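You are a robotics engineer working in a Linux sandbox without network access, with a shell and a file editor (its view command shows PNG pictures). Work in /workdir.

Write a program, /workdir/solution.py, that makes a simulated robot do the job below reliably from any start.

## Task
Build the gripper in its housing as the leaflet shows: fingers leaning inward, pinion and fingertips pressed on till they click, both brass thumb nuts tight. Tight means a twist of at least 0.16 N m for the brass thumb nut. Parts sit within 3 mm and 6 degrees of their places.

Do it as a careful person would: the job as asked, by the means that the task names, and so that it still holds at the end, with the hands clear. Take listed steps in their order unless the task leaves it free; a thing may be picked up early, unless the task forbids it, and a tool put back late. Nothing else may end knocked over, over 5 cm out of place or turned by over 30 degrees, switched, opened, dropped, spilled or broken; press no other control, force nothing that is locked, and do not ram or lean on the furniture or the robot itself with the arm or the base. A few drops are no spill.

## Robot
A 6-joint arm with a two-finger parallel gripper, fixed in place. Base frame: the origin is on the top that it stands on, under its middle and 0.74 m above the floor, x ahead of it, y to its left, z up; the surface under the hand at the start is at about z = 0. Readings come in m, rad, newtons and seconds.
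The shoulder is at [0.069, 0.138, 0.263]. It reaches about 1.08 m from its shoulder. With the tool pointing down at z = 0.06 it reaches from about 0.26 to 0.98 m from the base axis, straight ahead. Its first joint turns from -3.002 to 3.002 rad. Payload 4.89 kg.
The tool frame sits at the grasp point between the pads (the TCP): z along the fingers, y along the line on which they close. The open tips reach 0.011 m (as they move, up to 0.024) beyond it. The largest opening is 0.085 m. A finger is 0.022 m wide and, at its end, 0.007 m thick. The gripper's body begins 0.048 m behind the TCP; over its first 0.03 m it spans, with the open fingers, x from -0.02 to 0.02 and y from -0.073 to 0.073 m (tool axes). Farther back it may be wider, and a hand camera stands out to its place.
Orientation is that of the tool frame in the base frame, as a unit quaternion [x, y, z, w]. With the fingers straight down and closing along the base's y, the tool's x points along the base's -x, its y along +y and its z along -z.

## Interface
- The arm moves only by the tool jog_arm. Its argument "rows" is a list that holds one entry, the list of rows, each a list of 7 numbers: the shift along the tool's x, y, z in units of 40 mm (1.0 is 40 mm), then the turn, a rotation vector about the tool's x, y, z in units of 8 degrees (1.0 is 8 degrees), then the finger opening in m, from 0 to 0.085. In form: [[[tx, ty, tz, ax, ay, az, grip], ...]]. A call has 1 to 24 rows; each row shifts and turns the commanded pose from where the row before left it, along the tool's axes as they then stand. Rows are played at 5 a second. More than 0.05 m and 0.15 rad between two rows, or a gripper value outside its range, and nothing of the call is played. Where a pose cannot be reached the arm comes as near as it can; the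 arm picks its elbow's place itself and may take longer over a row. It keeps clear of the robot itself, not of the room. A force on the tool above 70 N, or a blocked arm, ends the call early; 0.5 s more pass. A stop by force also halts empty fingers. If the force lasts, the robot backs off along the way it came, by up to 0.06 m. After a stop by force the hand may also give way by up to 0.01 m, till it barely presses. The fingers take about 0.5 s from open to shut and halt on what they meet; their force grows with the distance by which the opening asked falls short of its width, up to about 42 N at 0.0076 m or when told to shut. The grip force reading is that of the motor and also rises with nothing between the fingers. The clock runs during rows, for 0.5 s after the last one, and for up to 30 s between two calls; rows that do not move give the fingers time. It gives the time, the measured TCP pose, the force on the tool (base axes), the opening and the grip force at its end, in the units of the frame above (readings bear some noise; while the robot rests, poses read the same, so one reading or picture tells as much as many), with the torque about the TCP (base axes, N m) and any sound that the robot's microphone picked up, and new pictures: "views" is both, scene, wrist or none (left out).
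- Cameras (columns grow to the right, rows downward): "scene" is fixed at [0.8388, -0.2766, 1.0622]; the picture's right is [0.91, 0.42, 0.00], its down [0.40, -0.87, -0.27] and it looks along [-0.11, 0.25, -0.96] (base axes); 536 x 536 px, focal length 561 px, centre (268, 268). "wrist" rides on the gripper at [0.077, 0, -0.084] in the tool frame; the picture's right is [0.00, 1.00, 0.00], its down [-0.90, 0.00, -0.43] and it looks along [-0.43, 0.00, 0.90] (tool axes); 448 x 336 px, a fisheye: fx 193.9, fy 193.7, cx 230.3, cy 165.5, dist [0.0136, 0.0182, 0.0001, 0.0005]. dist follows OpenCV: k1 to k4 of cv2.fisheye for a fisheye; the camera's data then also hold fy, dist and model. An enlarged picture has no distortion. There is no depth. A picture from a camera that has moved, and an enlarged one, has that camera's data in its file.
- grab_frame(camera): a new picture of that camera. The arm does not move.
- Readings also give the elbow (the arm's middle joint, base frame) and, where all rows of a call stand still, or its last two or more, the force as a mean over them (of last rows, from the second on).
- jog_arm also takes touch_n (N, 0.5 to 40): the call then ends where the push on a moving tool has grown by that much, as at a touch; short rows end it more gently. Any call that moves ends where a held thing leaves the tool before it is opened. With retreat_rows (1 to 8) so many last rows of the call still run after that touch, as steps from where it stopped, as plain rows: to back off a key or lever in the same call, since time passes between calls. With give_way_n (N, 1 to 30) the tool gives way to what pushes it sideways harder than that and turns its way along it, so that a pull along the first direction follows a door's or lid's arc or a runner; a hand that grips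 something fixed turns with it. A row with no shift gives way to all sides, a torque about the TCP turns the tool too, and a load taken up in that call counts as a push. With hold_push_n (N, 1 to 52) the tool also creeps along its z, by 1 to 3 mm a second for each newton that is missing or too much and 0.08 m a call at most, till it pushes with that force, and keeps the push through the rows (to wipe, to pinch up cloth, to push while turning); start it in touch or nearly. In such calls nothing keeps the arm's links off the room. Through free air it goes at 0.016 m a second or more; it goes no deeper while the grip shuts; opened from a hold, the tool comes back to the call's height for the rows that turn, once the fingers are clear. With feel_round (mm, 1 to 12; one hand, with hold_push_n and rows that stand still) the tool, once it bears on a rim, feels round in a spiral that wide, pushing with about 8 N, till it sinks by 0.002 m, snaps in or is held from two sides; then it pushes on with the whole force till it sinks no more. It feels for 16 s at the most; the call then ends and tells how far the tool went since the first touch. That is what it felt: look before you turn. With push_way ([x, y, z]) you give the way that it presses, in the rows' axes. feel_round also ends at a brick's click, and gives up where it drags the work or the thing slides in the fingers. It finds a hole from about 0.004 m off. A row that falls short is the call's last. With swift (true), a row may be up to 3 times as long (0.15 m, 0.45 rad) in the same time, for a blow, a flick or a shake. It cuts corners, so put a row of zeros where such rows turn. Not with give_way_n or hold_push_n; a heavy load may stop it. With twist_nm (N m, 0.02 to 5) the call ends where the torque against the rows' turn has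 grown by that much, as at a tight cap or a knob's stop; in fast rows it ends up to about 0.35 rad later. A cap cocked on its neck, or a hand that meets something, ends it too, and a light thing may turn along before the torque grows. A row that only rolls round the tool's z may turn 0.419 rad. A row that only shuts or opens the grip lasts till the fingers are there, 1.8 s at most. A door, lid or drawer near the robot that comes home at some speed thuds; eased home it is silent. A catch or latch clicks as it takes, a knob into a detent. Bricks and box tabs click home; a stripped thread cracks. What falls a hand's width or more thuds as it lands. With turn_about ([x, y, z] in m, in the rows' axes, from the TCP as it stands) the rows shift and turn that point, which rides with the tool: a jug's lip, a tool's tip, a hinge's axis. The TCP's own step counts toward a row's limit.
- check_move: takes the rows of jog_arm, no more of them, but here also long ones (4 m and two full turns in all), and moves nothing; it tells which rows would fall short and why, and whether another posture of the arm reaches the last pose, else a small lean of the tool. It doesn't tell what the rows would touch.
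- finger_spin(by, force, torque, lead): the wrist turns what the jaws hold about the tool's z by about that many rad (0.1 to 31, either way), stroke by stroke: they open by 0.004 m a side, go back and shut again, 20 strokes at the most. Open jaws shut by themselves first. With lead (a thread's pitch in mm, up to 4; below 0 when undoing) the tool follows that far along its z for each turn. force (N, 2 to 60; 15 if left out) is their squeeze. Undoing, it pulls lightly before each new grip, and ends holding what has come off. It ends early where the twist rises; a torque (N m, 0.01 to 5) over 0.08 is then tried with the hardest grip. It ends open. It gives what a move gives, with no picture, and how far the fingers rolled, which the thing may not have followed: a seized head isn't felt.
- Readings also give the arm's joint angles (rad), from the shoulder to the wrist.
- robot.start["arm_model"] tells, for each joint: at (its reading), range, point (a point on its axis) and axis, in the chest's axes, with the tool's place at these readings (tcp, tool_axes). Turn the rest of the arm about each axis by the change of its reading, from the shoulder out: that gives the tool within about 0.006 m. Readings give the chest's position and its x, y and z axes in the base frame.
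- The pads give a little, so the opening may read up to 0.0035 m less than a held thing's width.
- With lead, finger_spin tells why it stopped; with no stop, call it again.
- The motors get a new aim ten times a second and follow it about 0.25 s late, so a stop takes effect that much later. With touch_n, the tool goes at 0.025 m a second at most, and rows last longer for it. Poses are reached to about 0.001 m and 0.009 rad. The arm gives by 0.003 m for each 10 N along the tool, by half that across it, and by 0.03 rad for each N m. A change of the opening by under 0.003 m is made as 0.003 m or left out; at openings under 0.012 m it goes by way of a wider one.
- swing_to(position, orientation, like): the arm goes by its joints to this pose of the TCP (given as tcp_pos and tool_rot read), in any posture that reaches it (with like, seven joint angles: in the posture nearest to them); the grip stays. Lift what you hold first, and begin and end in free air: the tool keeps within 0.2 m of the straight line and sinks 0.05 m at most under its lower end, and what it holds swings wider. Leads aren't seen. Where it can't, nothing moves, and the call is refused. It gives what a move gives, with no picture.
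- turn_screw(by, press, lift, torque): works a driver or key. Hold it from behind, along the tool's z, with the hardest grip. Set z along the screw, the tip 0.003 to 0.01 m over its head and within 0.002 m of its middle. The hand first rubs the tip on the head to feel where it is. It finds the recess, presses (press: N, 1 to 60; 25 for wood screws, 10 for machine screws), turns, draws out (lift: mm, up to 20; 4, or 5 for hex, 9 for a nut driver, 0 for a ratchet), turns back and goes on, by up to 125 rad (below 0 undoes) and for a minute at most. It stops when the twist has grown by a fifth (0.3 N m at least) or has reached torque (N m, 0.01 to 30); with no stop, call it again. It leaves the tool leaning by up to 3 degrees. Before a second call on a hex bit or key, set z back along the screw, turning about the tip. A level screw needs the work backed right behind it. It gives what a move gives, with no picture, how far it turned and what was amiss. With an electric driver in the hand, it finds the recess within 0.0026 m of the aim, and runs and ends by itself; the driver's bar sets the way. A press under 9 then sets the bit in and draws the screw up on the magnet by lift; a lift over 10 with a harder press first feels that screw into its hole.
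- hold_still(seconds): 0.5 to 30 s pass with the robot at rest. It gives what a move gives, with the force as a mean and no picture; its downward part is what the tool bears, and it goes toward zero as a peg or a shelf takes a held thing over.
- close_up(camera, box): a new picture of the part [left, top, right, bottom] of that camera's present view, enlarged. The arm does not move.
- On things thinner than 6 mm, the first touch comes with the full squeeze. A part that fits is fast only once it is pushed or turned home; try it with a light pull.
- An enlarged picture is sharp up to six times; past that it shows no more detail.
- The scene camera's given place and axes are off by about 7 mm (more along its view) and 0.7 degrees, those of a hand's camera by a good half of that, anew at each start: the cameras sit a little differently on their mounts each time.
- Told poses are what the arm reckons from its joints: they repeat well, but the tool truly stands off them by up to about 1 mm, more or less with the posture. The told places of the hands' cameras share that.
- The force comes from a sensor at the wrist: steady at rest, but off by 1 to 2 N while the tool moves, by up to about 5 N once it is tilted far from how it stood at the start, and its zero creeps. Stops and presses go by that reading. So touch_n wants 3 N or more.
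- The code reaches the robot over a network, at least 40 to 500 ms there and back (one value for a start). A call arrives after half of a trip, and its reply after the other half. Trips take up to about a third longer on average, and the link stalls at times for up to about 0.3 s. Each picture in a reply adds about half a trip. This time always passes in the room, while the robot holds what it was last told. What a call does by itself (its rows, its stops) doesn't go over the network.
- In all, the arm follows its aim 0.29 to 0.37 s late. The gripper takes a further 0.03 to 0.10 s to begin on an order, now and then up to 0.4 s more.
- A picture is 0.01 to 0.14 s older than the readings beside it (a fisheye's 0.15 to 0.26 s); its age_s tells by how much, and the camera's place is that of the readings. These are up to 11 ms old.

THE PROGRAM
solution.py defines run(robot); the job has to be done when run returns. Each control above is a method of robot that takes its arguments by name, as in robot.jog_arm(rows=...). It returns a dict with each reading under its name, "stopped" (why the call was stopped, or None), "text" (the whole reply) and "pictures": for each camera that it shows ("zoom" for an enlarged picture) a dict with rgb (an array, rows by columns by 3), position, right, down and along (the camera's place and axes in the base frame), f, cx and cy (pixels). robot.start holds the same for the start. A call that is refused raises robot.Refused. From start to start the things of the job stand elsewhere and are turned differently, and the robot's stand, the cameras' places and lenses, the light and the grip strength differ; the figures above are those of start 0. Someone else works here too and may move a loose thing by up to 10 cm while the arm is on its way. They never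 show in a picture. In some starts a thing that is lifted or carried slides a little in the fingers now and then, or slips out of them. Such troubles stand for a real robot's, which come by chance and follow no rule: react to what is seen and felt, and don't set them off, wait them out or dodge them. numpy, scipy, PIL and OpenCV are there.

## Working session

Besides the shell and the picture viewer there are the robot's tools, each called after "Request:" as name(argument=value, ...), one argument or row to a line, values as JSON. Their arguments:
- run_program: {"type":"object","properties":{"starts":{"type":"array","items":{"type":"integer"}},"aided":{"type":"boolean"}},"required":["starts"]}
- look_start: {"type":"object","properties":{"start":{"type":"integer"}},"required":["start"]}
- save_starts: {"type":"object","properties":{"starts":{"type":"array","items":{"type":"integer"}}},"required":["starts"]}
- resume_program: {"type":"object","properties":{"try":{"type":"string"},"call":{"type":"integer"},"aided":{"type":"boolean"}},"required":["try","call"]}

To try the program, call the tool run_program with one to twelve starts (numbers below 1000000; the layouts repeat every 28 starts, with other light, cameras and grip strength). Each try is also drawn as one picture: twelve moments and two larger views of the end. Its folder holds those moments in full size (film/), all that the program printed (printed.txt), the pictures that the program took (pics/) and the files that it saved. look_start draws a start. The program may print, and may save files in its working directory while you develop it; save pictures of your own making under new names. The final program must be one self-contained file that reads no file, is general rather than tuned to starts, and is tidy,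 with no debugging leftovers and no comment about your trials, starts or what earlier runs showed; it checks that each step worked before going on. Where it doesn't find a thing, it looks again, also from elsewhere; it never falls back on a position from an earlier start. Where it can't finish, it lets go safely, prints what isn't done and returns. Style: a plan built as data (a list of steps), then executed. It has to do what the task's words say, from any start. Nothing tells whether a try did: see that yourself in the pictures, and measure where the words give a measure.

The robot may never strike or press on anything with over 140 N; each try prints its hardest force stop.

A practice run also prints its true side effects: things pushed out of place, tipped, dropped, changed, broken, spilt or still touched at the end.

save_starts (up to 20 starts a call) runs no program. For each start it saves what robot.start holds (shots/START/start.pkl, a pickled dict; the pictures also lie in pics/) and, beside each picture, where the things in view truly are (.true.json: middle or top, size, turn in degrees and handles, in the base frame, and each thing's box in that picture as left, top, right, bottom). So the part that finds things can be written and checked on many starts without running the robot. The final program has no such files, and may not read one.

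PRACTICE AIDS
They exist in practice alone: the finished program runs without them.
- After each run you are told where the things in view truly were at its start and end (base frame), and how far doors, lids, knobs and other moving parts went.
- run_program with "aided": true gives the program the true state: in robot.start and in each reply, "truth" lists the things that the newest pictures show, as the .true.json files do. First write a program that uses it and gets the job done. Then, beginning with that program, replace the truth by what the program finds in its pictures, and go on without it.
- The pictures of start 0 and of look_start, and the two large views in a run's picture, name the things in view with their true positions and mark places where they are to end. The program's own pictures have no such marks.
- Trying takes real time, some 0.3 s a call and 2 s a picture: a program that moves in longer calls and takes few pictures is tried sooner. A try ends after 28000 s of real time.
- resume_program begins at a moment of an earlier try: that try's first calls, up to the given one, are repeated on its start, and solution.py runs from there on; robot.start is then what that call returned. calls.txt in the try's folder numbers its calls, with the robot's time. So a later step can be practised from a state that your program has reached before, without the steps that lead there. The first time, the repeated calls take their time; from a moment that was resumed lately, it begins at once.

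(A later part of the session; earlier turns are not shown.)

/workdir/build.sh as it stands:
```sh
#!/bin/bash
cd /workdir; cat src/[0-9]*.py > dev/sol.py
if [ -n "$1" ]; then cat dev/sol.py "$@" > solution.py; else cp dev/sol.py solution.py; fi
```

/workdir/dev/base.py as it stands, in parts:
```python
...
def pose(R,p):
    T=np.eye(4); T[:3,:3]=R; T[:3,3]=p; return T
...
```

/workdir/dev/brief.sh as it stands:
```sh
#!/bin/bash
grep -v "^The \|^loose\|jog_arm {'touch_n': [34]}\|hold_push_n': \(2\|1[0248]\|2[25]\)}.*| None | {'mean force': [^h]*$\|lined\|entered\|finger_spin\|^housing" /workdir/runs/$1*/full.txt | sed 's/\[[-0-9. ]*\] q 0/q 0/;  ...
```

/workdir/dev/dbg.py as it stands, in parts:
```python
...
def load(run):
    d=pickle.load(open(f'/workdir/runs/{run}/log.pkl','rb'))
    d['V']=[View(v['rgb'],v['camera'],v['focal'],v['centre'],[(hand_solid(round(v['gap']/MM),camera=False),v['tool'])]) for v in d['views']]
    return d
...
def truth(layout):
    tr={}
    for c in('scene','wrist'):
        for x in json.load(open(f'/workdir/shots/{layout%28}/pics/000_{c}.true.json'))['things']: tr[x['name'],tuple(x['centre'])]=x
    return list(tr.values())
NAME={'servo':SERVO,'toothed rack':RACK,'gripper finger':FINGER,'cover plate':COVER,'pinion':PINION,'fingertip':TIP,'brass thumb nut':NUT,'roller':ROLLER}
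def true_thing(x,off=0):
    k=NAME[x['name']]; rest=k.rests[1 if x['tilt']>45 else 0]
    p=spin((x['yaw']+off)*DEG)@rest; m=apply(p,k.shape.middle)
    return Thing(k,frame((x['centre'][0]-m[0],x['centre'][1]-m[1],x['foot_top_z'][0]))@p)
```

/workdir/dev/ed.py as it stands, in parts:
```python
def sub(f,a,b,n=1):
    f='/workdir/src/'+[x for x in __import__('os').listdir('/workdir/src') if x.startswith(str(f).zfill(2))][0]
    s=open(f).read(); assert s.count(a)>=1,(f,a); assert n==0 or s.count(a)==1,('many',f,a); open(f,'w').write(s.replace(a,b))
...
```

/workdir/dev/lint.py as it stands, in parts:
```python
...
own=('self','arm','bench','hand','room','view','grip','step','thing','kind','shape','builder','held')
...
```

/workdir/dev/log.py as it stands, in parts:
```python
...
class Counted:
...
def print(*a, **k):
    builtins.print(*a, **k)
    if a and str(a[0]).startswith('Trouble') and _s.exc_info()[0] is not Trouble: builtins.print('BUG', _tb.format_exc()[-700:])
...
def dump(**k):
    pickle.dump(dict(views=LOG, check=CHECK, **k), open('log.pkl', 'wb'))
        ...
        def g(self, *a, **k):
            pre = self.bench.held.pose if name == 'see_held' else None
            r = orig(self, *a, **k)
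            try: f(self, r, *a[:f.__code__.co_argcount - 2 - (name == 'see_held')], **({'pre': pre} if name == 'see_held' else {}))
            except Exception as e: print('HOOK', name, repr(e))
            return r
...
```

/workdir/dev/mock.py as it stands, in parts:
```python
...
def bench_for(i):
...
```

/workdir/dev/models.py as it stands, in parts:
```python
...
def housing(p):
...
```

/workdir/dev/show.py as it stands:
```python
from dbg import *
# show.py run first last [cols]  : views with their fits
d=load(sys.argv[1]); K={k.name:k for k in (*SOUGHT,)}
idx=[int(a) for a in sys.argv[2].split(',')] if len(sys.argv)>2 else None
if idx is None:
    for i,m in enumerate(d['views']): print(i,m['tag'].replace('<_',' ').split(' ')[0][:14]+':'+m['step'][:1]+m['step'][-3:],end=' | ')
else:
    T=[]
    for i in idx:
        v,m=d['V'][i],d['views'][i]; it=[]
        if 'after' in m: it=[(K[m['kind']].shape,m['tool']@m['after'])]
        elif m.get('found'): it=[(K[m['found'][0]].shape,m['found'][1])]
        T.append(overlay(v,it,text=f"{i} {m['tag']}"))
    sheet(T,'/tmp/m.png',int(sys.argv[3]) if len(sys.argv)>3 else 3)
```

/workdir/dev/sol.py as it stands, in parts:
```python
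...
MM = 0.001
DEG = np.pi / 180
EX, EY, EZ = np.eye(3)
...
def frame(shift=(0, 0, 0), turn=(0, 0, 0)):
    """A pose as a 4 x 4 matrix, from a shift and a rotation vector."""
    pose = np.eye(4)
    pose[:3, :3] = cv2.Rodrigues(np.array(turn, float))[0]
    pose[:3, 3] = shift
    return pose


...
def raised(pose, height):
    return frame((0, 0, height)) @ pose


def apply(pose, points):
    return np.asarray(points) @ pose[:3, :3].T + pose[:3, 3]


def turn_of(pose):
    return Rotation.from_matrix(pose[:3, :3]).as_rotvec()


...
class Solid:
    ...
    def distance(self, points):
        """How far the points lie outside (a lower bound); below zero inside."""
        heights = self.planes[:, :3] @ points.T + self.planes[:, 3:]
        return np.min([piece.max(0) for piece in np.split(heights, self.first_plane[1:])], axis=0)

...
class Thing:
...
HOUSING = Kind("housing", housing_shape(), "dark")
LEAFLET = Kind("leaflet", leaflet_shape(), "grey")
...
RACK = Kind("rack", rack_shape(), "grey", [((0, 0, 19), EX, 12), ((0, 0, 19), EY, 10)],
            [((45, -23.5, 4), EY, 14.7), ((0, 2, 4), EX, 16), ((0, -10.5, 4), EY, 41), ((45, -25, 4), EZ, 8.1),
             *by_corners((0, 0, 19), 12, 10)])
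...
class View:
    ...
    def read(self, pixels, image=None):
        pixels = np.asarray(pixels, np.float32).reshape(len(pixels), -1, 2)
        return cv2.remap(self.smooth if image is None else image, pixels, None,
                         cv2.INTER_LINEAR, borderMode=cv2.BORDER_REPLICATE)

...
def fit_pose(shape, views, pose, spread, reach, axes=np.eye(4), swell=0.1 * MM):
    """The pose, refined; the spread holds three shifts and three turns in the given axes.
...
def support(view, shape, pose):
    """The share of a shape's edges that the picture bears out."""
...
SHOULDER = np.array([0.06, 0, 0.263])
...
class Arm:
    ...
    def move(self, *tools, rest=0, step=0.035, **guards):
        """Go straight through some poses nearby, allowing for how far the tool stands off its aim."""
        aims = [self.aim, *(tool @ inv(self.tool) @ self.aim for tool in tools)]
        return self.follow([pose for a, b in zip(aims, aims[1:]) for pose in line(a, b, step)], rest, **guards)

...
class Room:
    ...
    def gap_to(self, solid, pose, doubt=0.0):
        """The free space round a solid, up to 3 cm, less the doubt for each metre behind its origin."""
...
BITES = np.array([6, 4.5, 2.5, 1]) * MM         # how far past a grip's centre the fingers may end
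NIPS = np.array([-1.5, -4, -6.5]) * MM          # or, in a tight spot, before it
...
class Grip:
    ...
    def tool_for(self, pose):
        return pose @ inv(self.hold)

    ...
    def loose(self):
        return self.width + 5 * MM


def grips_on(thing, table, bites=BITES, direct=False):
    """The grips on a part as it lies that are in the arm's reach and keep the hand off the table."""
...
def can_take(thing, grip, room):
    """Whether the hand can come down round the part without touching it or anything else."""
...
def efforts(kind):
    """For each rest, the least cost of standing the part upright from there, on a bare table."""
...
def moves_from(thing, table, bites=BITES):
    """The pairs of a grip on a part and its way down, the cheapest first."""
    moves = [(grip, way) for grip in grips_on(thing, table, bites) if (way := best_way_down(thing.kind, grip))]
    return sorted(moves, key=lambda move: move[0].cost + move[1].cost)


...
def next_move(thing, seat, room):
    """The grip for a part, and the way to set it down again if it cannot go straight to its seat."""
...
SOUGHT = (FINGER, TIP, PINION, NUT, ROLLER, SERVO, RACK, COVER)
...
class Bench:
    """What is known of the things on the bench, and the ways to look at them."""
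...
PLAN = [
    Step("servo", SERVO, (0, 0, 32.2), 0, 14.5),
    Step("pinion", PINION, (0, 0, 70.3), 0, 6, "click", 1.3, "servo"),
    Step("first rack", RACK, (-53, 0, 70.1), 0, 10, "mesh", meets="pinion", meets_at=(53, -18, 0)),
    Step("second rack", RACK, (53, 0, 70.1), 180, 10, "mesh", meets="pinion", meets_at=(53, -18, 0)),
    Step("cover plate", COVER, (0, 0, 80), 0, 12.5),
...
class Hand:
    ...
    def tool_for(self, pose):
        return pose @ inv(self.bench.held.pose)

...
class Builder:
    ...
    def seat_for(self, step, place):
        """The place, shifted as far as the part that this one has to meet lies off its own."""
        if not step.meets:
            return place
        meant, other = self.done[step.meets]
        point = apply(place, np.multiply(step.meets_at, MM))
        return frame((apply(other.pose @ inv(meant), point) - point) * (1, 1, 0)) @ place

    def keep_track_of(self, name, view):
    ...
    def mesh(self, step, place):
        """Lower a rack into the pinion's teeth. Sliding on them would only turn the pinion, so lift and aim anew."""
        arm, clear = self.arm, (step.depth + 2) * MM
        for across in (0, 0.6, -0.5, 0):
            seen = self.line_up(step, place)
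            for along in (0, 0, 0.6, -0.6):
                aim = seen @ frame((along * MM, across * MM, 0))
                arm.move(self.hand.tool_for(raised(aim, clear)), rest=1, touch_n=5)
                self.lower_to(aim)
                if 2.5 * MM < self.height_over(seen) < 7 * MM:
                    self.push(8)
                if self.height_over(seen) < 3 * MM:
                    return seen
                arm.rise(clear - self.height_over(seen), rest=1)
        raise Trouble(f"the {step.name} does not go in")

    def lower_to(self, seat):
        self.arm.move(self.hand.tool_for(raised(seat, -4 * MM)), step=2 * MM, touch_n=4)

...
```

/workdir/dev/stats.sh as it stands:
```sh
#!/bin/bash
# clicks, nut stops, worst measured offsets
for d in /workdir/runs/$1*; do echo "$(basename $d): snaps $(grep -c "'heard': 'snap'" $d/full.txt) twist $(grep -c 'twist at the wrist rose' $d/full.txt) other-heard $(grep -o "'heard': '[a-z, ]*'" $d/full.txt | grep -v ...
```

```bash
cd /workdir/dev; cat > t45.py <<'E'
from dbg import *
d=load('053_start79')
for i,m in enumerate(d['views']):
    if m['step']=='second rack' and 'after' in m and i>=80:
        v=d['V'][i]; tool=m['tool']; p=tool@m['after']
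        q=fit_pose(RACK.shape,[v],p,(1*MM,1*MM,1*MM,2*DEG,2*DEG,2*DEG),1.5*MM,tool)
        e=inv(p)@q
        print(i,m['tag'][:18],'gap %.1f'%(m['gap']/MM),'hold',(m['after'][:3,3]/MM).round(2),(turn_of(m['after'])/DEG).round(1),'free fit',(e[:3,3]/MM).round(2),(turn_of(e)/DEG).round(2),'far',((apply(e,(0.053,-0.02,0))-(0.053,-0.02,0))/MM).round(2),'%.2f %.2f'%(support(v,RACK.shape,p),support(v,RACK.shape,q)))
E
timeout 200 python t45.py; python show.py 053_start79 84,85,101,102,118,121 3
```

```text
80 see_held< gap 12.0 hold [ 0.22 -0.09 36.64] [-127.2  127.3   -0. ] free fit [-0.01 -0.    0.41] [ 1.36 -0.32  0.07] far [0.01 0.07 0.23] 0.76 0.78
81 see_held< gap 12.0 hold [ 0.34 -0.11 36.6 ] [-127.2  127.4    0. ] free fit [ 0.01 -0.12 -0.24] [-0.61 -0.02  0.05] far [ 0.03 -0.07 -0.01] 0.85 0.83
83 see_held< gap 12.0 hold [ 0.39 -0.1  36.61] [-127.1  127.4    0. ] free fit [-0.19 -0.3   0.67] [0.21 0.33 0.15] far [-0.14 -0.15  0.29] 0.80 0.77
85 see_held< gap 12.0 hold [ 0.41 -0.09 36.61] [-127.1  127.5   -0. ] free fit [-0.2  -0.29  0.69] [0.24 0.35 0.15] far [-0.15 -0.16  0.29] 0.80 0.79
86 see_held< gap 12.0 hold [ 0.41 -0.09 36.61] [-127.1  127.5   -0. ] free fit [-0.14 -0.24  0.45] [0.01 0.23 0.09] far [-0.11 -0.16  0.23] 0.82 0.82
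87 see_held< gap 12.0 hold [ 0.4  -0.18 36.34] [-127.   127.5    0. ] free fit [ 0.03 -0.15 -0.34] [-0.72 -0.27 -0.08] far [ 0.   -0.22  0.16] 0.80 0.83
89 see_held< gap 12.0 hold [ 0.4  -0.18 36.34] [-127.   127.5    0. ] free fit [-0.24 -0.46  0.79] [0.16 0.24 0.14] far [-0.19 -0.33  0.51] 0.77 0.77
91 see_held< gap 12.0 hold [ 0.4  -0.18 36.34] [-127.   127.5    0. ] free fit [-0.16 -0.34  0.42] [ 0.19 -0.06  0.04] far [-0.15 -0.3   0.41] 0.79 0.79
92 see_held< gap 12.0 hold [ 0.52 -0.32 35.97] [ 126.9 -127.6   -0. ] free fit [-0.15 -0.49  0.11] [-0.89 -0.36 -0.11] far [-0.19 -0.59  0.76] 0.68 0.79
94 see_held< gap 12.0 hold [ 0.56 -0.31 35.92] [ 126.9 -127.7   -0. ] free fit [-0.25 -0.63  0.17] [-1.25 -0.21 -0.1 ] far [-0.28 -0.72  0.8 ] 0.56 0.80
96 see_held< gap 12.0 hold [ 0.62 -0.29 35.94] [ 126.9 -127.7   -0. ] free fit [-0.24 -0.6   0.21] [-1.22 -0.2  -0.14] far [-0.29 -0.72  0.82] 0.59 0.81
97 see_held< gap 12.0 hold [ 0.64 -0.28 35.93] [ 126.9 -127.7   -0. ] free fit [-0.33 -0.74  0.4 ] [-1.59  0.08 -0.04] far [-0.34 -0.77  0.88] 0.56 0.81
98 see_held< gap 12.0 hold [ 0.64 -0.28 35.93] [ 126.9 -127.7   -0. ] free fit [-0.05 -0.62  0.11] [-1.99 -0.38 -0.23] far [-0.13 -0.81  1.16] 0.59 0.76
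100 see_held< gap 12.0 hold [ 0.64 -0.28 35.93] [ 126.9 -127.7   -0. ] free fit [-0.16 -0.8   0.31] [-2.02 -0.24 -0.15] far [-0.22 -0.92  1.24] 0.53 0.81
102 see_held< gap 12.0 hold [ 0.68 -0.35 35.71] [ 126.9 -127.7   -0. ] free fit [-0.26 -0.82  0.11] [-2.1  -0.18 -0.12] far [-0.31 -0.92  1.01] 0.50 0.79
104 see_held< gap 12.0 hold [ 0.68 -0.35 35.71] [ 126.9 -127.7   -0. ] free fit [-0.1  -0.76  0.13] [-2.41 -0.51 -0.26] far [-0.2  -0.97  1.45] 0.60 0.81
108 see_held< gap 12.0 hold [-0.44  0.01 36.89] [-127.3  127.3   -0. ] free fit [0.1  0.34 0.28] [ 1.85 -0.45 -0.09] far [0.07 0.26 0.06] 0.86 0.85
109 see_held< gap 12.0 hold [-0.47 -0.01 36.84] [-127.2  127.3   -0. ] free fit [ 0.07  0.02 -0.46] [-0.74 -0.02  0.01] far [ 0.07  0.03 -0.19] 0.81 0.83
111 see_held< gap 12.0 hold [-0.45 -0.01 36.85] [-127.3  127.3   -0. ] free fit [-0.07 -0.14  0.14] [-0.32  0.23  0.09] far [-0.04 -0.06  0.03] 0.85 0.81
113 see_held< gap 12.0 hold [-0.45 -0.01 36.85] [-127.3  127.3   -0. ] free fit [-0.16 -0.24  0.52] [0.17 0.38 0.19] far [-0.09 -0.06  0.11] 0.80 0.75
114 see_held< gap 12.0 hold [-0.45 -0.01 36.85] [-127.3  127.3   -0. ] free fit [-0.17 -0.24  0.59] [0.34 0.41 0.21] far [-0.09 -0.04  0.09] 0.80 0.75
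115 see_held< gap 12.0 hold [-0.42 -0.11 36.56] [-127.2  127.4    0. ] free fit [ 0.1  -0.02 -0.61] [-0.75 -0.43 -0.09] far [ 0.07 -0.1   0.05] 0.75 0.82
117 see_held< gap 12.0 hold [-0.39 -0.12 36.53] [-127.1  127.4    0. ] free fit [-0.15 -0.2   0.68] [0.68 0.11 0.05] far [-0.13 -0.15  0.35] 0.80 0.80
119 see_held< gap 12.0 hold [-0.37 -0.1  36.58] [-127.1  127.4    0. ] free fit [-0.17 -0.23  0.66] [0.45 0.2  0.09] far [-0.14 -0.15  0.31] 0.78 0.78
120 see_held< gap 12.0 hold [-0.37 -0.1  36.58] [-127.1  127.4    0. ] free fit [-0.09 -0.11  0.5 ] [ 0.8  -0.03  0.03] far [-0.08 -0.08  0.24] 0.83 0.83
121 see_held< gap 12.0 hold [-0.37 -0.09 36.6 ] [-127.2  127.4   -0. ] free fit [-0.15 -0.2   0.61] [0.47 0.18 0.09] far [-0.12 -0.12  0.28] 0.81 0.80
```

View /tmp/m.png

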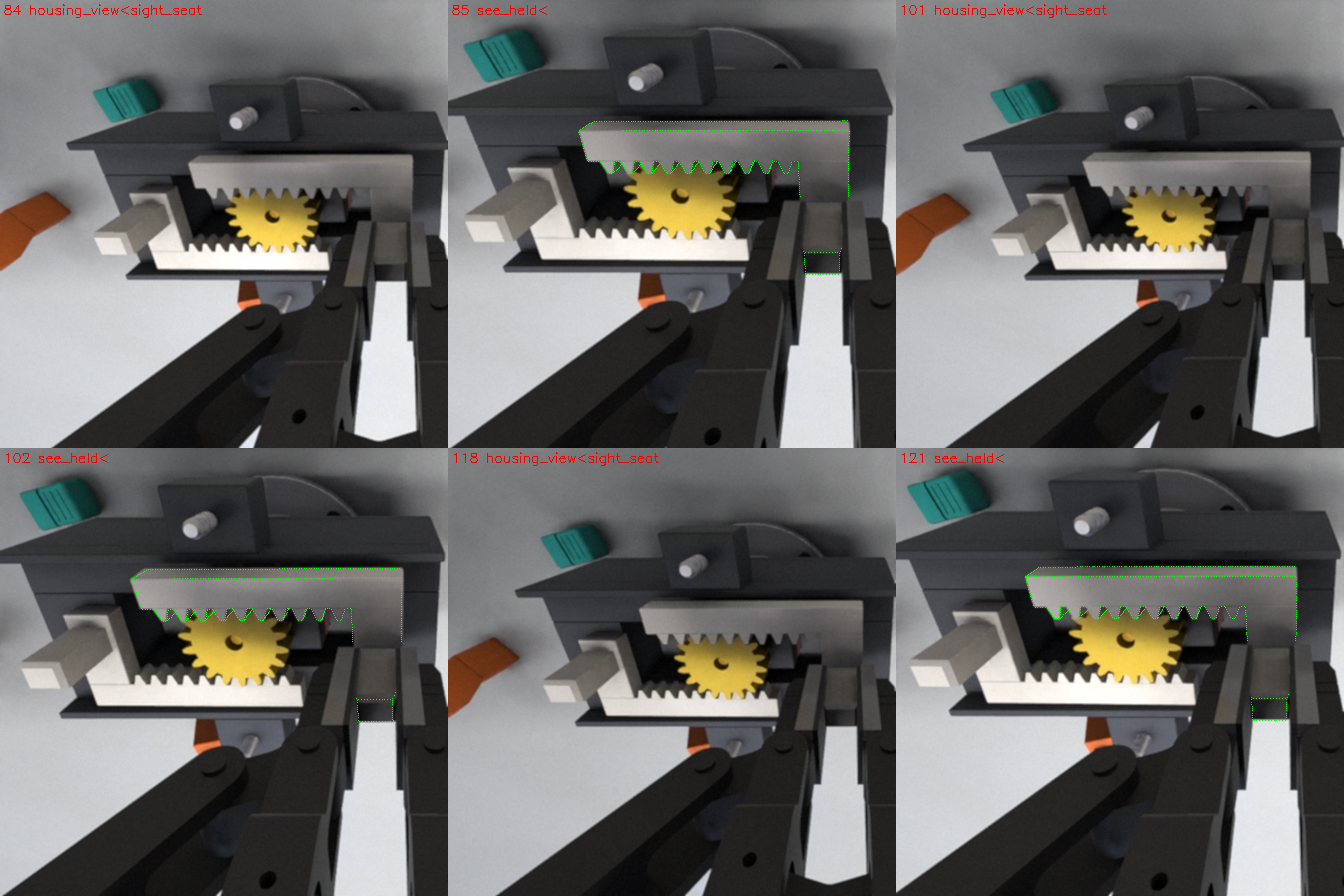

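```bash
cd /workdir/dev; cat ed.py; cat > /tmp/e1.py <<'E'
from ed import *
sub(80,'''        """The place, shifted as far as the part that this one has to meet lies off its own."""
        if not step.meets:
            return place
        meant, other = self.done[step.meets]
        point = apply(place, np.multiply(step.meets_at, MM))
        return frame((apply(other.pose @ inv(meant), point) - point) * (1, 1, 0)) @ place
''','''        """The place, shifted with the part that this one has to meet; a rack also has to clear the wall behind it."""
        if not step.meets:
            return place
        meant, other = self.done[step.meets]
        point = np.multiply(step.meets_at, MM)
        shift = apply(inv(place) @ other.pose @ inv(meant) @ place, point) - point
        return place @ frame(shift * (1, 0.3 if step.fixing == "mesh" else 1, 0))
''')
sub(80,"for across in (0, 0.6, -0.5, 0):","for across in (0.25, 0.7, -0.2, 1.1):")
sub(80,"                self.lower_to(aim)\n","                self.lower_to(aim, MM)\n")
sub(80,'''    def lower_to(self, seat):
        self.arm.move(self.hand.tool_for(raised(seat, -4 * MM)), step=2 * MM, touch_n=4)''','''    def lower_to(self, seat, pace=2 * MM):
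        self.arm.move(self.hand.tool_for(raised(seat, -4 * MM)), step=pace, touch_n=4)''')
E
python -c "exec(open('/tmp/e1.py').read())"; cd ..; ./build.sh dev/log.py; cd dev; python lint.py
```

```text
def sub(f,a,b,n=1):
    f='/workdir/src/'+[x for x in __import__('os').listdir('/workdir/src') if x.startswith(str(f).zfill(2))][0]
    s=open(f).read(); assert s.count(a)>=1,(f,a); assert n==0 or s.count(a)==1,('many',f,a); open(f,'w').write(s.replace(a,b))
def between(f,a,b,new):
    f='/workdir/src/'+[x for x in __import__('os').listdir('/workdir/src') if x.startswith(str(f).zfill(2))][0]
    s=open(f).read(); i=s.index(a); j=s.index(b,i+1) if b else len(s); open(f,'w').write(s[:i]+new+s[j:])
stored only set()
unknown attr set()
long [] lines 2192
```

Request:
run_program(
  starts=[86,100,101,105,110],
)

```text
start 86: the program ran to its end; ended at 1106 s after 442 calls; force stops 0; side effects: none; picture: runs/054_start86/film.png
truly, at the start (base frame, m): servo middle [0.683, 0.438, 0.022], turned -96.0 degrees; toothed rack middle [0.501, 0.066, 0.016], turned -49.0 degrees; gripper finger middle [0.904, 0.399, 0.032], turned -81.0 degrees; toothed rack middle [0.57, 0.447, 0.016], turned 38.0 degrees; gripper finger middle [0.536, 0.538, 0.032], turned -123.0 degrees; cover plate middle [0.565, 0.203, 0.009], turned 94.0 degrees; pinion middle [0.857, 0.457, 0.005], turned 0.0 degrees; fingertip middle [0.652, 0.481, 0.008], turned 90.0 degrees; fingertip middle [0.722, 0.395, 0.008], turned 51.0 degrees; brass thumb nut middle [0.475, 0.163, 0.007], turned -147.0 degrees; brass thumb nut middle [0.441, 0.189, 0.007], turned -135.0 degrees; leaflet middle [0.819, 0.102, 0.133], turned -133.0 degrees; roller middle [0.332, 0.134, 0.008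], turned -135.0 degrees; roller middle [0.348, 0.086, 0.008], turned -135.0 degrees; roller middle [0.301, 0.103, 0.008], turned -135.0 degrees; roller middle [0.316, 0.054, 0.008], turned -135.0 degrees
truly, at the end (base frame, m): servo middle [0.643, 0.318, 0.054], turned -136.0 degrees; toothed rack middle [0.657, 0.347, 0.086], turned -134.0 degrees; gripper finger middle [0.686, 0.361, 0.11], turned -134.0 degrees; toothed rack middle [0.643, 0.304, 0.086], turned 45.0 degrees; gripper finger middle [0.615, 0.29, 0.11], turned 45.0 degrees; cover plate middle [0.651, 0.325, 0.089], turned -135.0 degrees; fingertip middle [0.619, 0.294, 0.146], turned -134.0 degrees; fingertip middle [0.682, 0.357, 0.146], turned 45.0 degrees; brass thumb nut middle [0.618, 0.358, 0.091], turned -143.0 degrees; brass thumb nut middle [0.683, 0.293, 0.091], turned -143.0 degrees; leaflet middle [0.819, 0.102, 0.133], turned -133.0 degrees
Trouble: the fingers did not close on the cover plate as they should.
 done 11
BUG NoneType: None

start 100: the program ran to its end; ended at 1149 s after 451 calls; force stops 0; side effects: none; picture: runs/054_start100/film.png
truly, at the start (base frame, m): servo middle [0.099, 0.593, 0.022], turned -9.0 degrees; toothed rack middle [0.181, 0.845, 0.016], turned 38.0 degrees; gripper finger middle [0.173, 0.686, 0.032], turned -20.0 degrees; toothed rack middle [0.09, 0.505, 0.016], turned -76.0 degrees; gripper finger middle [0.351, 0.697, 0.032], turned -132.0 degrees; cover plate middle [0.323, 0.821, 0.009], turned -53.0 degrees; pinion middle [0.111, 0.65, 0.005], turned 174.0 degrees; fingertip middle [0.222, 0.457, 0.008], turned 49.0 degrees; fingertip middle [0.239, 0.937, 0.008], turned 139.0 degrees; brass thumb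 nut middle [0.197, 0.398, 0.007], turned 136.0 degrees; brass thumb nut middle [0.325, 0.486, 0.007], turned -69.0 degrees; roller middle [0.19, 0.28, 0.008], turned -90.0 degrees; roller middle [0.235, 0.257, 0.008], turned -90.0 degrees; leaflet middle [0.556, 0.589, 0.133], turned -88.0 degrees; roller middle [0.19, 0.235, 0.008], turned -90.0 degrees; roller middle [0.235, 0.212, 0.008], turned -90.0 degrees
truly, at the end (base frame, m): toothed rack middle [0.27, 0.66, 0.086], turned -90.0 degrees; gripper finger middle [0.281, 0.69, 0.11], turned -90.0 degrees; toothed rack middle [0.291, 0.621, 0.086], turned 90.0 degrees; gripper finger middle [0.281, 0.591, 0.11], turned 89.0 degrees; cover plate middle [0.28, 0.64, 0.088], turned -90.0 degrees; fingertip middle [0.281, 0.597, 0.146], turned -91.0 degrees; fingertip middle [0.281, 0.684, 0.146], turned -90.0 degrees; brass thumb nut middle [0.326, 0.64, 0.091], turned 83.0 degrees; brass thumb nut middle [0.234, 0.64, 0.091], turned -74.0 degrees; leaflet middle [0.556, 0.589, 0.133], turned -88.0 degrees
Trouble: the rack is not where it was.
   SLID [-0.62  0.09 -0.65 -0.    0.   -0.11] q 0.69 gap 12.0 pic 69
   SLID [ 1.08 -0.04  0.79  0.   -0.   -0.  ] q 0.55 gap 20.8 pic 109
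   SLID [-2.8   0.    0.63  0.   -3.95  0.  ] q 0.81 gap 18.8 pic 138
   SLID [-1.27 -0.02  0.38  0.    1.23  0.02] q 0.97 gap 19.2 pic 144
   SLID [-2.16  0.    0.21 -0.   -1.15  0.02] q 0.95 gap 18.4 pic 163
 done 11
BUG NoneType: None

start 101: the program ran to its end; ended at 454 s after 192 calls; force stops 0; side effects: none; picture: runs/054_start101/film.png
truly, at the start (base frame, m): servo middle [0.521, 0.216, 0.022], turned -93.0 degrees; toothed rack middle [0.631, 0.459, 0.016], turned -123.0 degrees; gripper finger middle [0.776, 0.456, 0.032], turned -48.0 degrees; toothed rack middle [0.53, 0.398, 0.016], turned 119.0 degrees; gripper finger middle [0.728, 0.298, 0.032], turned -130.0 degrees; cover plate middle [0.452, 0.111, 0.009], turned -42.0 degrees; pinion middle [0.674, 0.224, 0.005], turned -20.0 degrees; fingertip middle [0.938, 0.363, 0.008], turned 66.0 degrees; fingertip middle [0.811, 0.42, 0.008], turned -6.0 degrees; brass thumb nut middle [0.608, 0.201, 0.007], turned -129.0 degrees; brass thumb nut middle [0.549, 0.28, 0.007], turned 71.0 degrees; leaflet middle [0.784, 0.088, 0.133], turned -135.0 degrees; lobed disc middle [0.375, -0.021, 0.01], turned -123.0 degrees; roller middle [0.348, 0.086, 0.008], turned -135.0 degrees; roller middle [0.316, 0.054, 0.008], turned -135.0 degrees; roller middle [0.332, 0.134, 0.008], turned -135.0 degrees
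truly, at the end (base frame, m): servo middle [0.644, 0.318, 0.054], turned -135.0 degrees; toothed rack middle [0.622, 0.427, 0.008], turned 139.0 degrees; gripper finger middle [0.776, 0.456, 0.032], turned -48.0 degrees; toothed rack middle [0.658, 0.347, 0.086], turned -135.0 degrees; gripper finger middle [0.728, 0.298, 0.032], turned -130.0 degrees; cover plate middle [0.452, 0.111, 0.009], turned -42.0 degrees; pinion middle [0.651, 0.325, 0.075], turned -15.0 degrees; fingertip middle [0.938, 0.363, 0.008], turned 66.0 degrees; fingertip middle [0.811, 0.42, 0.008], turned -6.0 degrees; brass thumb nut middle [0.608, 0.201, 0.007], turned -129.0 degrees; brass thumb nut middle [0.549, 0.28, 0.007], turned 71.0 degrees; leaflet middle [0.784, 0.088, 0.133], turned -135.0 degrees
Trouble: the arm stopped on its way: stopped in row 15: the held thing left the tool; the commanded pose is now the measured one.
Trouble: the hand cannot get at the rack.
Trouble: the hand cannot get at the rack.
Trouble: the hand cannot get at the rack.
Trouble: the hand cannot get at the rack.
Trouble: the hand cannot get at the rack.
Not done: second rack, cover plate, first thumb nut, second thumb nut, first finger, second finger, first fingertip, second fingertip
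 done 3
BUG NoneType: None

start 105: the program ran to its end; ended at 1413 s after 526 calls; force stops 0; side effects: none; picture: runs/054_start105/film.png
truly, at the start (base frame, m): servo middle [0.054, 0.711, 0.022], turned -69.0 degrees; toothed rack middle [0.337, 0.377, 0.016], turned 40.0 degrees; gripper finger middle [0.12, 0.766, 0.032], turned -142.0 degrees; toothed rack middle [0.343, 0.647, 0.016], turned 99.0 degrees; gripper finger middle [0.127, 0.56, 0.032], turned -63.0 degrees; cover plate middle [0.224, 0.53, 0.009], turned -117.0 degrees; pinion middle [0.029, 0.557, 0.005], turned -48.0 degrees; fingertip middle [0.18, 0.608, 0.008], turned -83.0 degrees; fingertip middle [0.366, 0.791, 0.008], turned -133.0 degrees; brass thumb nut middle [-0.017, 0.459, 0.007], turned 36.0 degrees; brass thumb nut middle [0.155, 0.658, 0.007], turned -5.0 degrees; roller middle [0.14, 0.33, 0.008], turned -90.0 degrees; roller middle [0.185, 0.307, 0.008], turned -90.0 degrees; roller middle [0.14, 0.285, 0.008], turned -90.0 degrees
truly, at the end (base frame, m): toothed rack middle [0.219, 0.71, 0.086], turned -89.0 degrees; gripper finger middle [0.23, 0.641, 0.11], turned 90.0 degrees; toothed rack middle [0.24, 0.671, 0.086], turned 90.0 degrees; gripper finger middle [0.229, 0.74, 0.11], turned -89.0 degrees; cover plate middle [0.231, 0.69, 0.089], turned -90.0 degrees; fingertip middle [0.229, 0.734, 0.146], turned -90.0 degrees; fingertip middle [0.23, 0.647, 0.146], turned -90.0 degrees; brass thumb nut middle [0.276, 0.69, 0.091], turned -6.0 degrees; brass thumb nut middle [0.184, 0.69, 0.091], turned -48.0 degrees; leaflet middle [0.507, 0.686, 0.133], turned -87.0 degrees
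   SLID [-1.13 -0.11  1.63  0.   -4.71  0.06] q 0.86 gap 12.0 pic 57
   SLID [-0.65 -0.27  0.65  0.    0.38 -0.05] q 0.87 gap 16.0 pic 85
Trouble: the arm stopped on its way: stopped in row 4: the held thing left the tool; the commanded pose is now the measured one.
Trouble: the arm stopped on its way: stopped in row 4: the held thing left the tool; the commanded pose is now the measured one.
Trouble: the arm stopped on its way: stopped in row 5: the held thing left the tool; the commanded pose is now the measured one.
Trouble: the arm stopped on its way: stopped in row 9: the held thing left the tool; the commanded pose is now the measured one.
Trouble: the arm stopped on its way: stopped in row 8: the held thing left the tool; the commanded pose is now the measured one.
   SLID [ 0.69 -0.    0.45 -0.    0.   -0.01] q 0.80 gap 19.2 pic 159
 done 11

start 110: the program ran to its end; ended at 1271 s after 434 calls; force stops 0; side effects: none; picture: runs/054_start110/film.png
truly, at the start (base frame, m): servo middle [0.148, 0.639, 0.022], turned -52.0 degrees; toothed rack middle [0.378, 0.399, 0.016], turned -122.0 degrees; gripper finger middle [0.109, 0.845, 0.032], turned 48.0 degrees; toothed rack middle [0.127, 0.5, 0.016], turned 165.0 degrees; gripper finger middle [0.315, 0.747, 0.032], turned -52.0 degrees; cover plate middle [0.305, 0.524, 0.009], turned -2.0 degrees; pinion middle [0.094, 0.903, 0.005], turned 26.0 degrees; fingertip middle [0.246, 0.803, 0.008], turned 5.0 degrees; fingertip middle [0.071, 0.648, 0.008], turned -113.0 degrees; brass thumb nut middle [0.12, 0.57, 0.007], turned -84.0 degrees; brass thumb nut middle [0.214, 0.427, 0.007], turned -176.0 degrees; roller middle [0.14, 0.33, 0.008], turned -90.0 degrees; roller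 middle [0.14, 0.285, 0.008], turned -90.0 degrees; roller middle [0.185, 0.307, 0.008], turned -90.0 degrees
truly, at the end (base frame, m): servo middle [0.23, 0.68, 0.054], turned -91.0 degrees; toothed rack middle [0.24, 0.67, 0.086], turned 90.0 degrees; gripper finger middle [0.231, 0.74, 0.11], turned -90.0 degrees; toothed rack middle [0.221, 0.71, 0.086], turned -90.0 degrees; gripper finger middle [0.23, 0.64, 0.11], turned 90.0 degrees; cover plate middle [0.23, 0.69, 0.089], turned 90.0 degrees; fingertip middle [0.231, 0.734, 0.146], turned -90.0 degrees; fingertip middle [0.23, 0.646, 0.146], turned -90.0 degrees; brass thumb nut middle [0.184, 0.69, 0.091], turned -104.0 degrees; brass thumb nut middle [0.276, 0.69, 0.091], turned 160.0 degrees; leaflet middle [0.487, 0.691, 0.133], turned -97.0 degrees
   SLID [-0.98 -0.09 -0.7  -0.    0.    0.18] q 0.84 gap 39.2 pic 40
   SLID [-0.89 -0.09 -0.56 -0.   -0.    0.14] q 0.84 gap 12.0 pic 55
   SLID [-0.73  0.04 -0.38 -0.   -0.    0.23] q 0.86 gap 10.0 pic 67
   SLID [-0.81 -0.12 -0.58 -0.    0.   -0.  ] q 0.71 gap 22.0 pic 107
   SLID [ 1.35 -0.    3.28 -0.    2.37  0.  ] q 0.92 gap 18.8 pic 121
 done 11
```

```bash
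cd /workdir; dev/stats.sh 054; dev/brief.sh 054_start101 | tail -22; for s in 86 100 105 110; do grep -c "dab" runs/054_start$s/full.txt; done; dev/brief.sh 054_start105 | sed -n '/== cover/,$p' | head -70
```

```text
054_start100: snaps 3 twist 2 other-heard  feel 1 pressedFalse 0 measured 12 minq q 0.74 took 15 q 0.68 q 0.69  inspect -> 0.63 -> 0.70  None 1 study 0
054_start101: snaps 1 twist 0 other-heard  1 'heard': 'thud'  feel 0 pressedFalse 0 measured 4 minq q 0.87 took 4 q 0.70 q 0.80  inspect -> 0.72 -> 0.74  None 0 study 0
054_start105: snaps 3 twist 2 other-heard  3 'heard': 'thud'  feel 0 pressedFalse 1 measured 17 minq q 0.75 took 20 q 0.62 q 0.62  inspect -> 0.69 -> 0.71  None 0 study 0
054_start110: snaps 3 twist 2 other-heard  feel 2 pressedFalse 0 measured 11 minq q 0.70 took 15 q 0.66 q 0.67  inspect -> 0.70 -> 0.74  None 0 study 0
054_start86: snaps 3 twist 2 other-heard  feel 0 pressedFalse 0 measured 11 minq q 0.75 took 15 q 0.62 q 0.66  inspect -> 0.71 -> 0.72  None 1 study 0
   inspect rack q 0.72 -> 0.72 [529. 398.  16.] up 1.00 pic 51
   took w12 tilt 0 q 0.85 gap 12.2 pic 53
   tracked pinion [ 0.69 -0.1   0.32] pic 55
   tracked pinion [ 0.69 -0.16  0.47] pic 57
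   dab [-1.06  0.58  0.46] [-0.4, -0.4, 1.8]
   measured q 0.88 pic 64
== second rack call 136 t 283.3
   inspect rack q 0.77 -> 0.83 [630. 459.  16.] up 1.00 pic 66
   took w12 tilt 0 q 0.80 gap 12.2 pic 68
   #146 jog_arm {} | stopped in row 15: the held thing left the tool | {'heard': 'thud'} z 154.1 F [-0.5, 0.1, 0.5] gap 4.2
Trouble: the arm stopped on its way: stopped in row 15: the held thing left the tool
   inspect rack q 0.79 -> 0.74 [621. 427.   8.] up -0.75 pic 72
Trouble: the hand cannot get at the rack.
   inspect rack q 0.82 -> 0.74 [621. 427.   8.] up -0.75 pic 75
Trouble: the hand cannot get at the rack.
   inspect rack q 0.81 -> 0.74 [621. 427.   8.] up -0.75 pic 78
Trouble: the hand cannot get at the rack.
   inspect rack q 0.81 -> 0.74 [622. 427.   8.] up -0.75 pic 81
Trouble: the hand cannot get at the rack.
   inspect rack q 0.79 -> 0.74 [622. 427.   8.] up -0.75 pic 84
Trouble: the hand cannot get at the rack.
Not done: second rack, cover plate, first thumb nut, second thumb nut, first finger, second finger, first fingertip, second fingertip
2
2
2
2
== cover plate call 175 t 370.3
   inspect cover plate q 0.90 -> 0.71 [223. 530.   9.] up 1.00 pic 83
   SLID q 0.87 gap 16.0 pic 85
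   took w16 tilt 0 q 0.87 gap 16.0 pic 85
   #186 jog_arm {} | stopped in row 4: the held thing left the tool | {} z 161.8 F [-0.7, -0.2, 0.1] gap 8.1
Trouble: the arm stopped on its way: stopped in row 4: the held thing left the tool
   inspect cover plate q 0.91 -> 0.71 [222. 529.   9.] up 1.00 pic 89
   took w16 tilt 0 q 0.86 gap 16.0 pic 91
   #203 jog_arm {} | stopped in row 4: the held thing left the tool | {} z 163.4 F [-0.3, 0.3, 0.0] gap 8.1
Trouble: the arm stopped on its way: stopped in row 4: the held thing left the tool
   inspect cover plate q 0.90 -> 0.69 [222. 529.   9.] up 1.00 pic 95
   took w16 tilt 0 q 0.89 gap 16.0 pic 97
   measured q 0.87 pic 105
== first thumb nut call 233 t 497.2
   inspect thumb nut q 0.90 -> 0.86 [154. 658.   7.] up 1.00 pic 107
   took w22 tilt 0 q 0.68 gap 20.8 pic 109
   inspect thumb nut q 0.77 -> 0.80 [ 78. 660.   7.] up 1.00 pic 113
   took w22 tilt 0 q 0.66 gap 22.0 pic 115
   #262 jog_arm {} | stopped in row 5: the held thing left the tool | {'heard': 'thud'} z 158.6 F [-0.1, -0.1, 0.4] gap 14.4
Trouble: the arm stopped on its way: stopped in row 5: the held thing left the tool
   inspect thumb nut q 0.77 -> 0.78 [ 78. 661.   7.] up 1.00 pic 119
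   took w22 tilt 0 q 0.73 gap 22.0 pic 121
   #279 jog_arm {} | stopped in row 9: the held thing left the tool | {'heard': 'thud'} z 159.2 F [-0.2, 0.2, 0.0] gap 14.0
Trouble: the arm stopped on its way: stopped in row 9: the held thing left the tool
   inspect thumb nut q 0.80 -> 0.82 [-18. 459.   7.] up 1.00 pic 125
   took w22 tilt 0 q 0.62 gap 22.4 pic 127
   screwed True 6.0
   measured q 0.75 pic 135
== second thumb nut call 312 t 822.8
   inspect thumb nut q 0.89 -> 0.86 [150. 672.   7.] up 1.00 pic 138
   took w22 tilt 0 q 0.69 gap 22.4 pic 140
   #326 jog_arm {} | stopped in row 8: the held thing left the tool | {'heard': 'thud'} z 123.5 F [-0.1, -0.3, 0.4] gap 14.0
Trouble: the arm stopped on its way: stopped in row 8: the held thing left the tool
   inspect thumb nut q 0.86 -> 0.92 [135. 645.   7.] up 1.00 pic 144
   took w22 tilt 0 q 0.68 gap 20.8 pic 146
   screwed True 6.6
   measured q 0.76 pic 155
== first finger call 362 t 1088.2
   inspect finger q 0.67 -> 0.84 [126. 560.  32.] up 1.00 pic 157
   SLID q 0.80 gap 19.2 pic 159
   took w19 tilt 0 q 0.80 gap 19.2 pic 159
   tracked first rack [ 0.14 -0.29 -0.04] pic 161
   tracked first rack [ 0.14 -0.29 -0.04] pic 163
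   measured q 0.79 pic 167
== second finger call 386 t 1131.7
   inspect finger q 0.73 -> 0.83 [119. 765.  32.] up 1.00 pic 169
   took w19 tilt 0 q 0.82 gap 18.9 pic 171
   tracked second rack [0.23 0.07 0.28] pic 173
   tracked second rack [0.23 0.07 0.28] pic 175
   measured q 0.89 pic 179
== first fingertip call 412 t 1183.5
   inspect fingertip q 0.68 -> 0.95 [180. 609.   9.] up 0.00 pic 181
   DRAWN OUT 5
   took w23 tilt 15 q 0.62 gap 22.0 pic 183
   inspect fingertip q 0.72 -> 0.94 [108. 600.   9.] up 0.00 pic 187
   took w19 tilt 55 q 0.97 gap 18.5 pic 189
   inspect fingertip q 0.59 -> 0.82 [ 78. 600.  12.] up 1.00 pic 193
   took w19 tilt 0 q 0.90 gap 18.5 pic 195
   #469 jog_arm {'hold_push_n': 14} | None | {'mean force': [0.07, -1.01, 9.56], 'heard': 'snap'} z 165.7 F [0.0, -0.5, 7.4] gap 18.9
   pressed True [ 0.04 -0.28 -0.14]
   measured q 0.82 pic 203
== second fingertip call 477 t 1315.4
   inspect fingertip q 0.70 -> 0.92 [365. 791.   9.] up 0.00 pic 205
   took w19 tilt 25 q 0.98 gap 18.5 pic 207
   inspect fingertip q 0.40 -> 0.83 [ 78. 716.  12.] up 1.00 pic 211
   took w19 tilt 0 q 0.90 gap 18.5 pic 213
   #516 jog_arm {'hold_push_n': 18} | None | {'mean force': [-1.68, 0.09, 11.98], 'heard': 'snap'} z 166.1 F [-2.6, 0.0, 13.8] gap 18.9
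   pressed True [-0.32 -0.19 -0.46]
   measured q 0.89 pic 221
```

```bash
cd /workdir/dev; python show.py 054_start101 70,71,72 3; cat mock.py; cat > t46.py <<'E'
from dbg import *
import collections
d=load('054_start101'); K={k.name:k for k in (*SOUGHT,HOUSING,LEAFLET)}
c=pickle.loads(d['check']['second rack'])
un=lambda t: Thing(K[t[0]],t[1],t[2])
class A: pass
b=Bench(A()); b.housing,b.leaflet=un(c['housing']),un(c['leaflet']); b.loose=[un(t) for t in c['loose'] if t[0]!='rack']; b.fitted=[un(t) for _,t in c['seats'].values()]
th=un(d['views'][72]['found']); H=b.housing.pose
print('in housing frame',apply(inv(H),th.middle)/MM,(inv(H)@th.pose)[:3,:3])
print([ (i,r[2,:3].round(2),round(efforts(RACK)[i],1)) for i,r in enumerate(RACK.rests)])
room=b.room(); seat=H@frame((0.053,0,0.0701),np.pi*EZ)
for bites in (BITES,NIPS):
    gs=list(grips_on(th,room.table,bites)); mv=moves_from(th,room.table,bites)
    ok=[g for g in gs if can_take(th,g,room)]; okm=[(g,w) for g,w in mv if can_take(th,g,room)]
    print(len(gs),len(mv),len(ok),len(okm),collections.Counter((round(g.width/MM),w.rest) for g,w in okm),collections.Counter(round(g.width/MM) for g in ok))
E
timeout 500 python t46.py
```

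```text
from dbg import *
import sol
HL=pickle.load(open('HL28.pkl','rb'))
def bench_for(i):
    s=pickle.load(open(f'../shots/{i}/start.pkl','rb')); H,L=HL[i]
    class R: start=s
    arm=Arm(R); b=Bench(arm); b.housing=Thing(HOUSING,H); b.leaflet=Thing(LEAFLET,L)
    def follow(poses,rest=0,**k):
        for a,c in zip([arm.tool,*poses],poses):
            d,an=apart(a,c); assert d<0.05 and an<0.15,(d,an)
        if poses: arm.tool=poses[-1]
        arm.rows=getattr(arm,'rows',0)+len(poses)+rest
    arm.follow=follow; arm.wrist_view=lambda p,r: None
    return b
in housing frame [-51.96 -91.97   7.69] [[ 0.07 -0.74 -0.66]
 [-1.   -0.05 -0.05]
 [ 0.    0.67 -0.75]]
[(0, array([0., 0., 1.]), np.float64(0.0)), (1, array([ 1.  ,  0.  , -0.09]), np.float64(9.0)), (2, array([ 0.  ,  0.67, -0.75]), np.float64(14.5)), (3, array([-0.38, -0.89, -0.24]), np.float64(20.7))]
1360 1360 0 0 Counter() Counter()
1090 1090 0 0 Counter() Counter()
```

View /tmp/m.png

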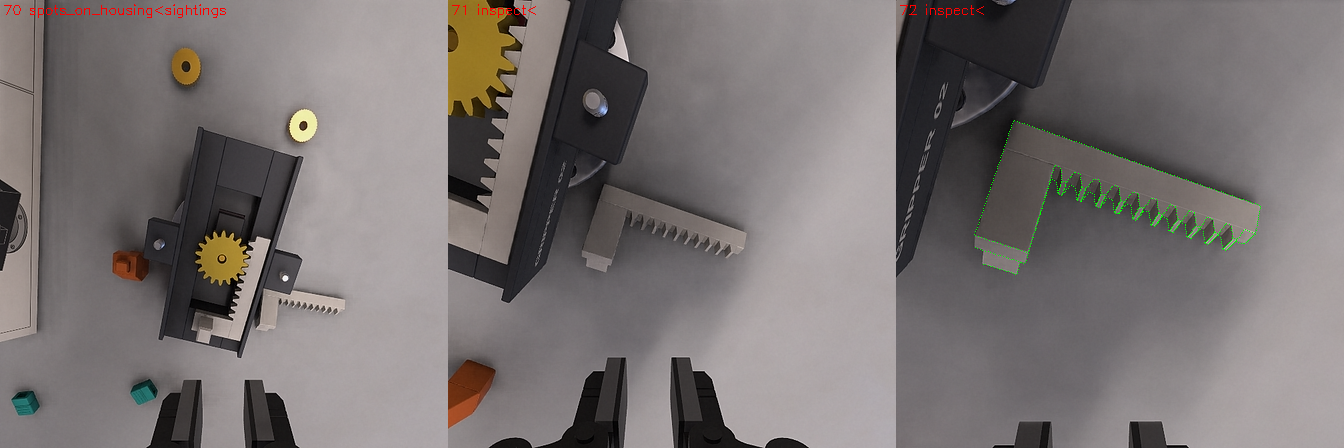

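```bash
cd /workdir/dev; cat > t47.py <<'E'
from mock import *
# random drops on the table: does the planner find a first move?
seed=int(sys.argv[1]); rng=np.random.default_rng(seed); T0=time.time(); out=[]
def scene(i,n):
    b=bench_for(i); H=b.housing.pose
    b.loose=[true_thing(x) for x in truth(i) if x['name'] in NAME and x['name']!='roller']
    for th in b.loose: th.pose[2,3]+=H[2,3]
    for k,st in enumerate(PLAN[:n+1]):
        seat=H@frame(np.array(st.at)*MM,st.yaw*DEG*EZ); c=[x for x in b.loose if x.kind is st.kind]
        if not c: return None
        b.loose.remove(c[0])
        if k<n: b.fitted.append(Thing(st.kind,seat))
    return b,seat,c[0]
if __name__=='__main__':
  while time.time()-T0<float(sys.argv[2]):
    i,n=rng.integers(28),rng.integers(11); s=scene(i,n)
    if not s: continue
    b,seat,th=s; kind=th.kind; room=b.room(); H=b.housing.pose
    for _ in range(50):
        u=rng.uniform(); spot=th.middle*(1-u)+seat[:3,3]*u+rng.normal(0,0.025,3); spot[2]=H[2,3]
        rest=rng.integers(len(kind.rests)); t=Thing(kind,frame(spot,rng.uniform(0,6.3)*EZ)@kind.rests[rest])
        pts=apply(t.pose,kind.shape.cloud)
        if min(sh.distance(apply(inv(p),pts)).min() for sh,p in room.bodies)>0: break
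    else: continue
    t0=time.time()
    try: next_move(t,seat,room); ok=True
    except Trouble: ok=False
    out.append((i,n,t.pose,rest,ok))
    if not ok: print(kind.name,'rest',rest,'at',(apply(inv(H),t.middle)/MM).round(),'gap %.0f'%(room.gap_to(*t.body)/MM),'reach %.2f'%norm((t.middle-SHOULDER)[:2]),'%.0fs'%(time.time()-t0),flush=True)
  print(len(out),sum(not o[-1] for o in out)); pickle.dump(out,open(f'/tmp/drops{seed}.pkl','wb'))
E
(timeout 575 python t47.py 1 500 > /tmp/d1.txt 2>&1 &); timeout 575 python t47.py 2 500 > /tmp/d2.txt 2>&1; sleep 15; cat /tmp/d1.txt /tmp/d2.txt | sort
```

```text
100 9
90 7
fingertip rest 0 at [-11.  54.  11.] gap 1 reach 0.73 23s
fingertip rest 0 at [-65.  -6.  11.] gap 4 reach 0.61 9s
fingertip rest 1 at [-59.  29.   8.] gap 7 reach 0.72 5s
fingertip rest 2 at [ 60. -17.  10.] gap 4 reach 0.76 7s
fingertip rest 2 at [-54.  19.   9.] gap 3 reach 0.68 7s
fingertip rest 3 at [-64. -18.  11.] gap 4 reach 0.64 5s
pinion rest 0 at [-76.  15.   5.] gap 4 reach 0.63 6s
rack rest 2 at [ 54. 119.   8.] gap 15 reach 0.75 38s
servo rest 1 at [ 69. -48.  20.] gap 2 reach 0.84 1s
thumb nut rest 0 at [39. 43.  7.] gap 2 reach 0.66 18s
thumb nut rest 1 at [ 11. -71.  11.] gap 11 reach 0.73 73s
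thumb nut rest 1 at [58. 26. 11.] gap 5 reach 0.74 9s
thumb nut rest 2 at [ 68. -12.  10.] gap 4 reach 0.77 5s
thumb nut rest 3 at [-30. -54.   7.] gap 4 reach 0.65 5s
thumb nut rest 3 at [26. 54.  7.] gap 3 reach 0.78 10s
thumb nut rest 3 at [67. 30.  7.] gap 12 reach 0.74 7s
```

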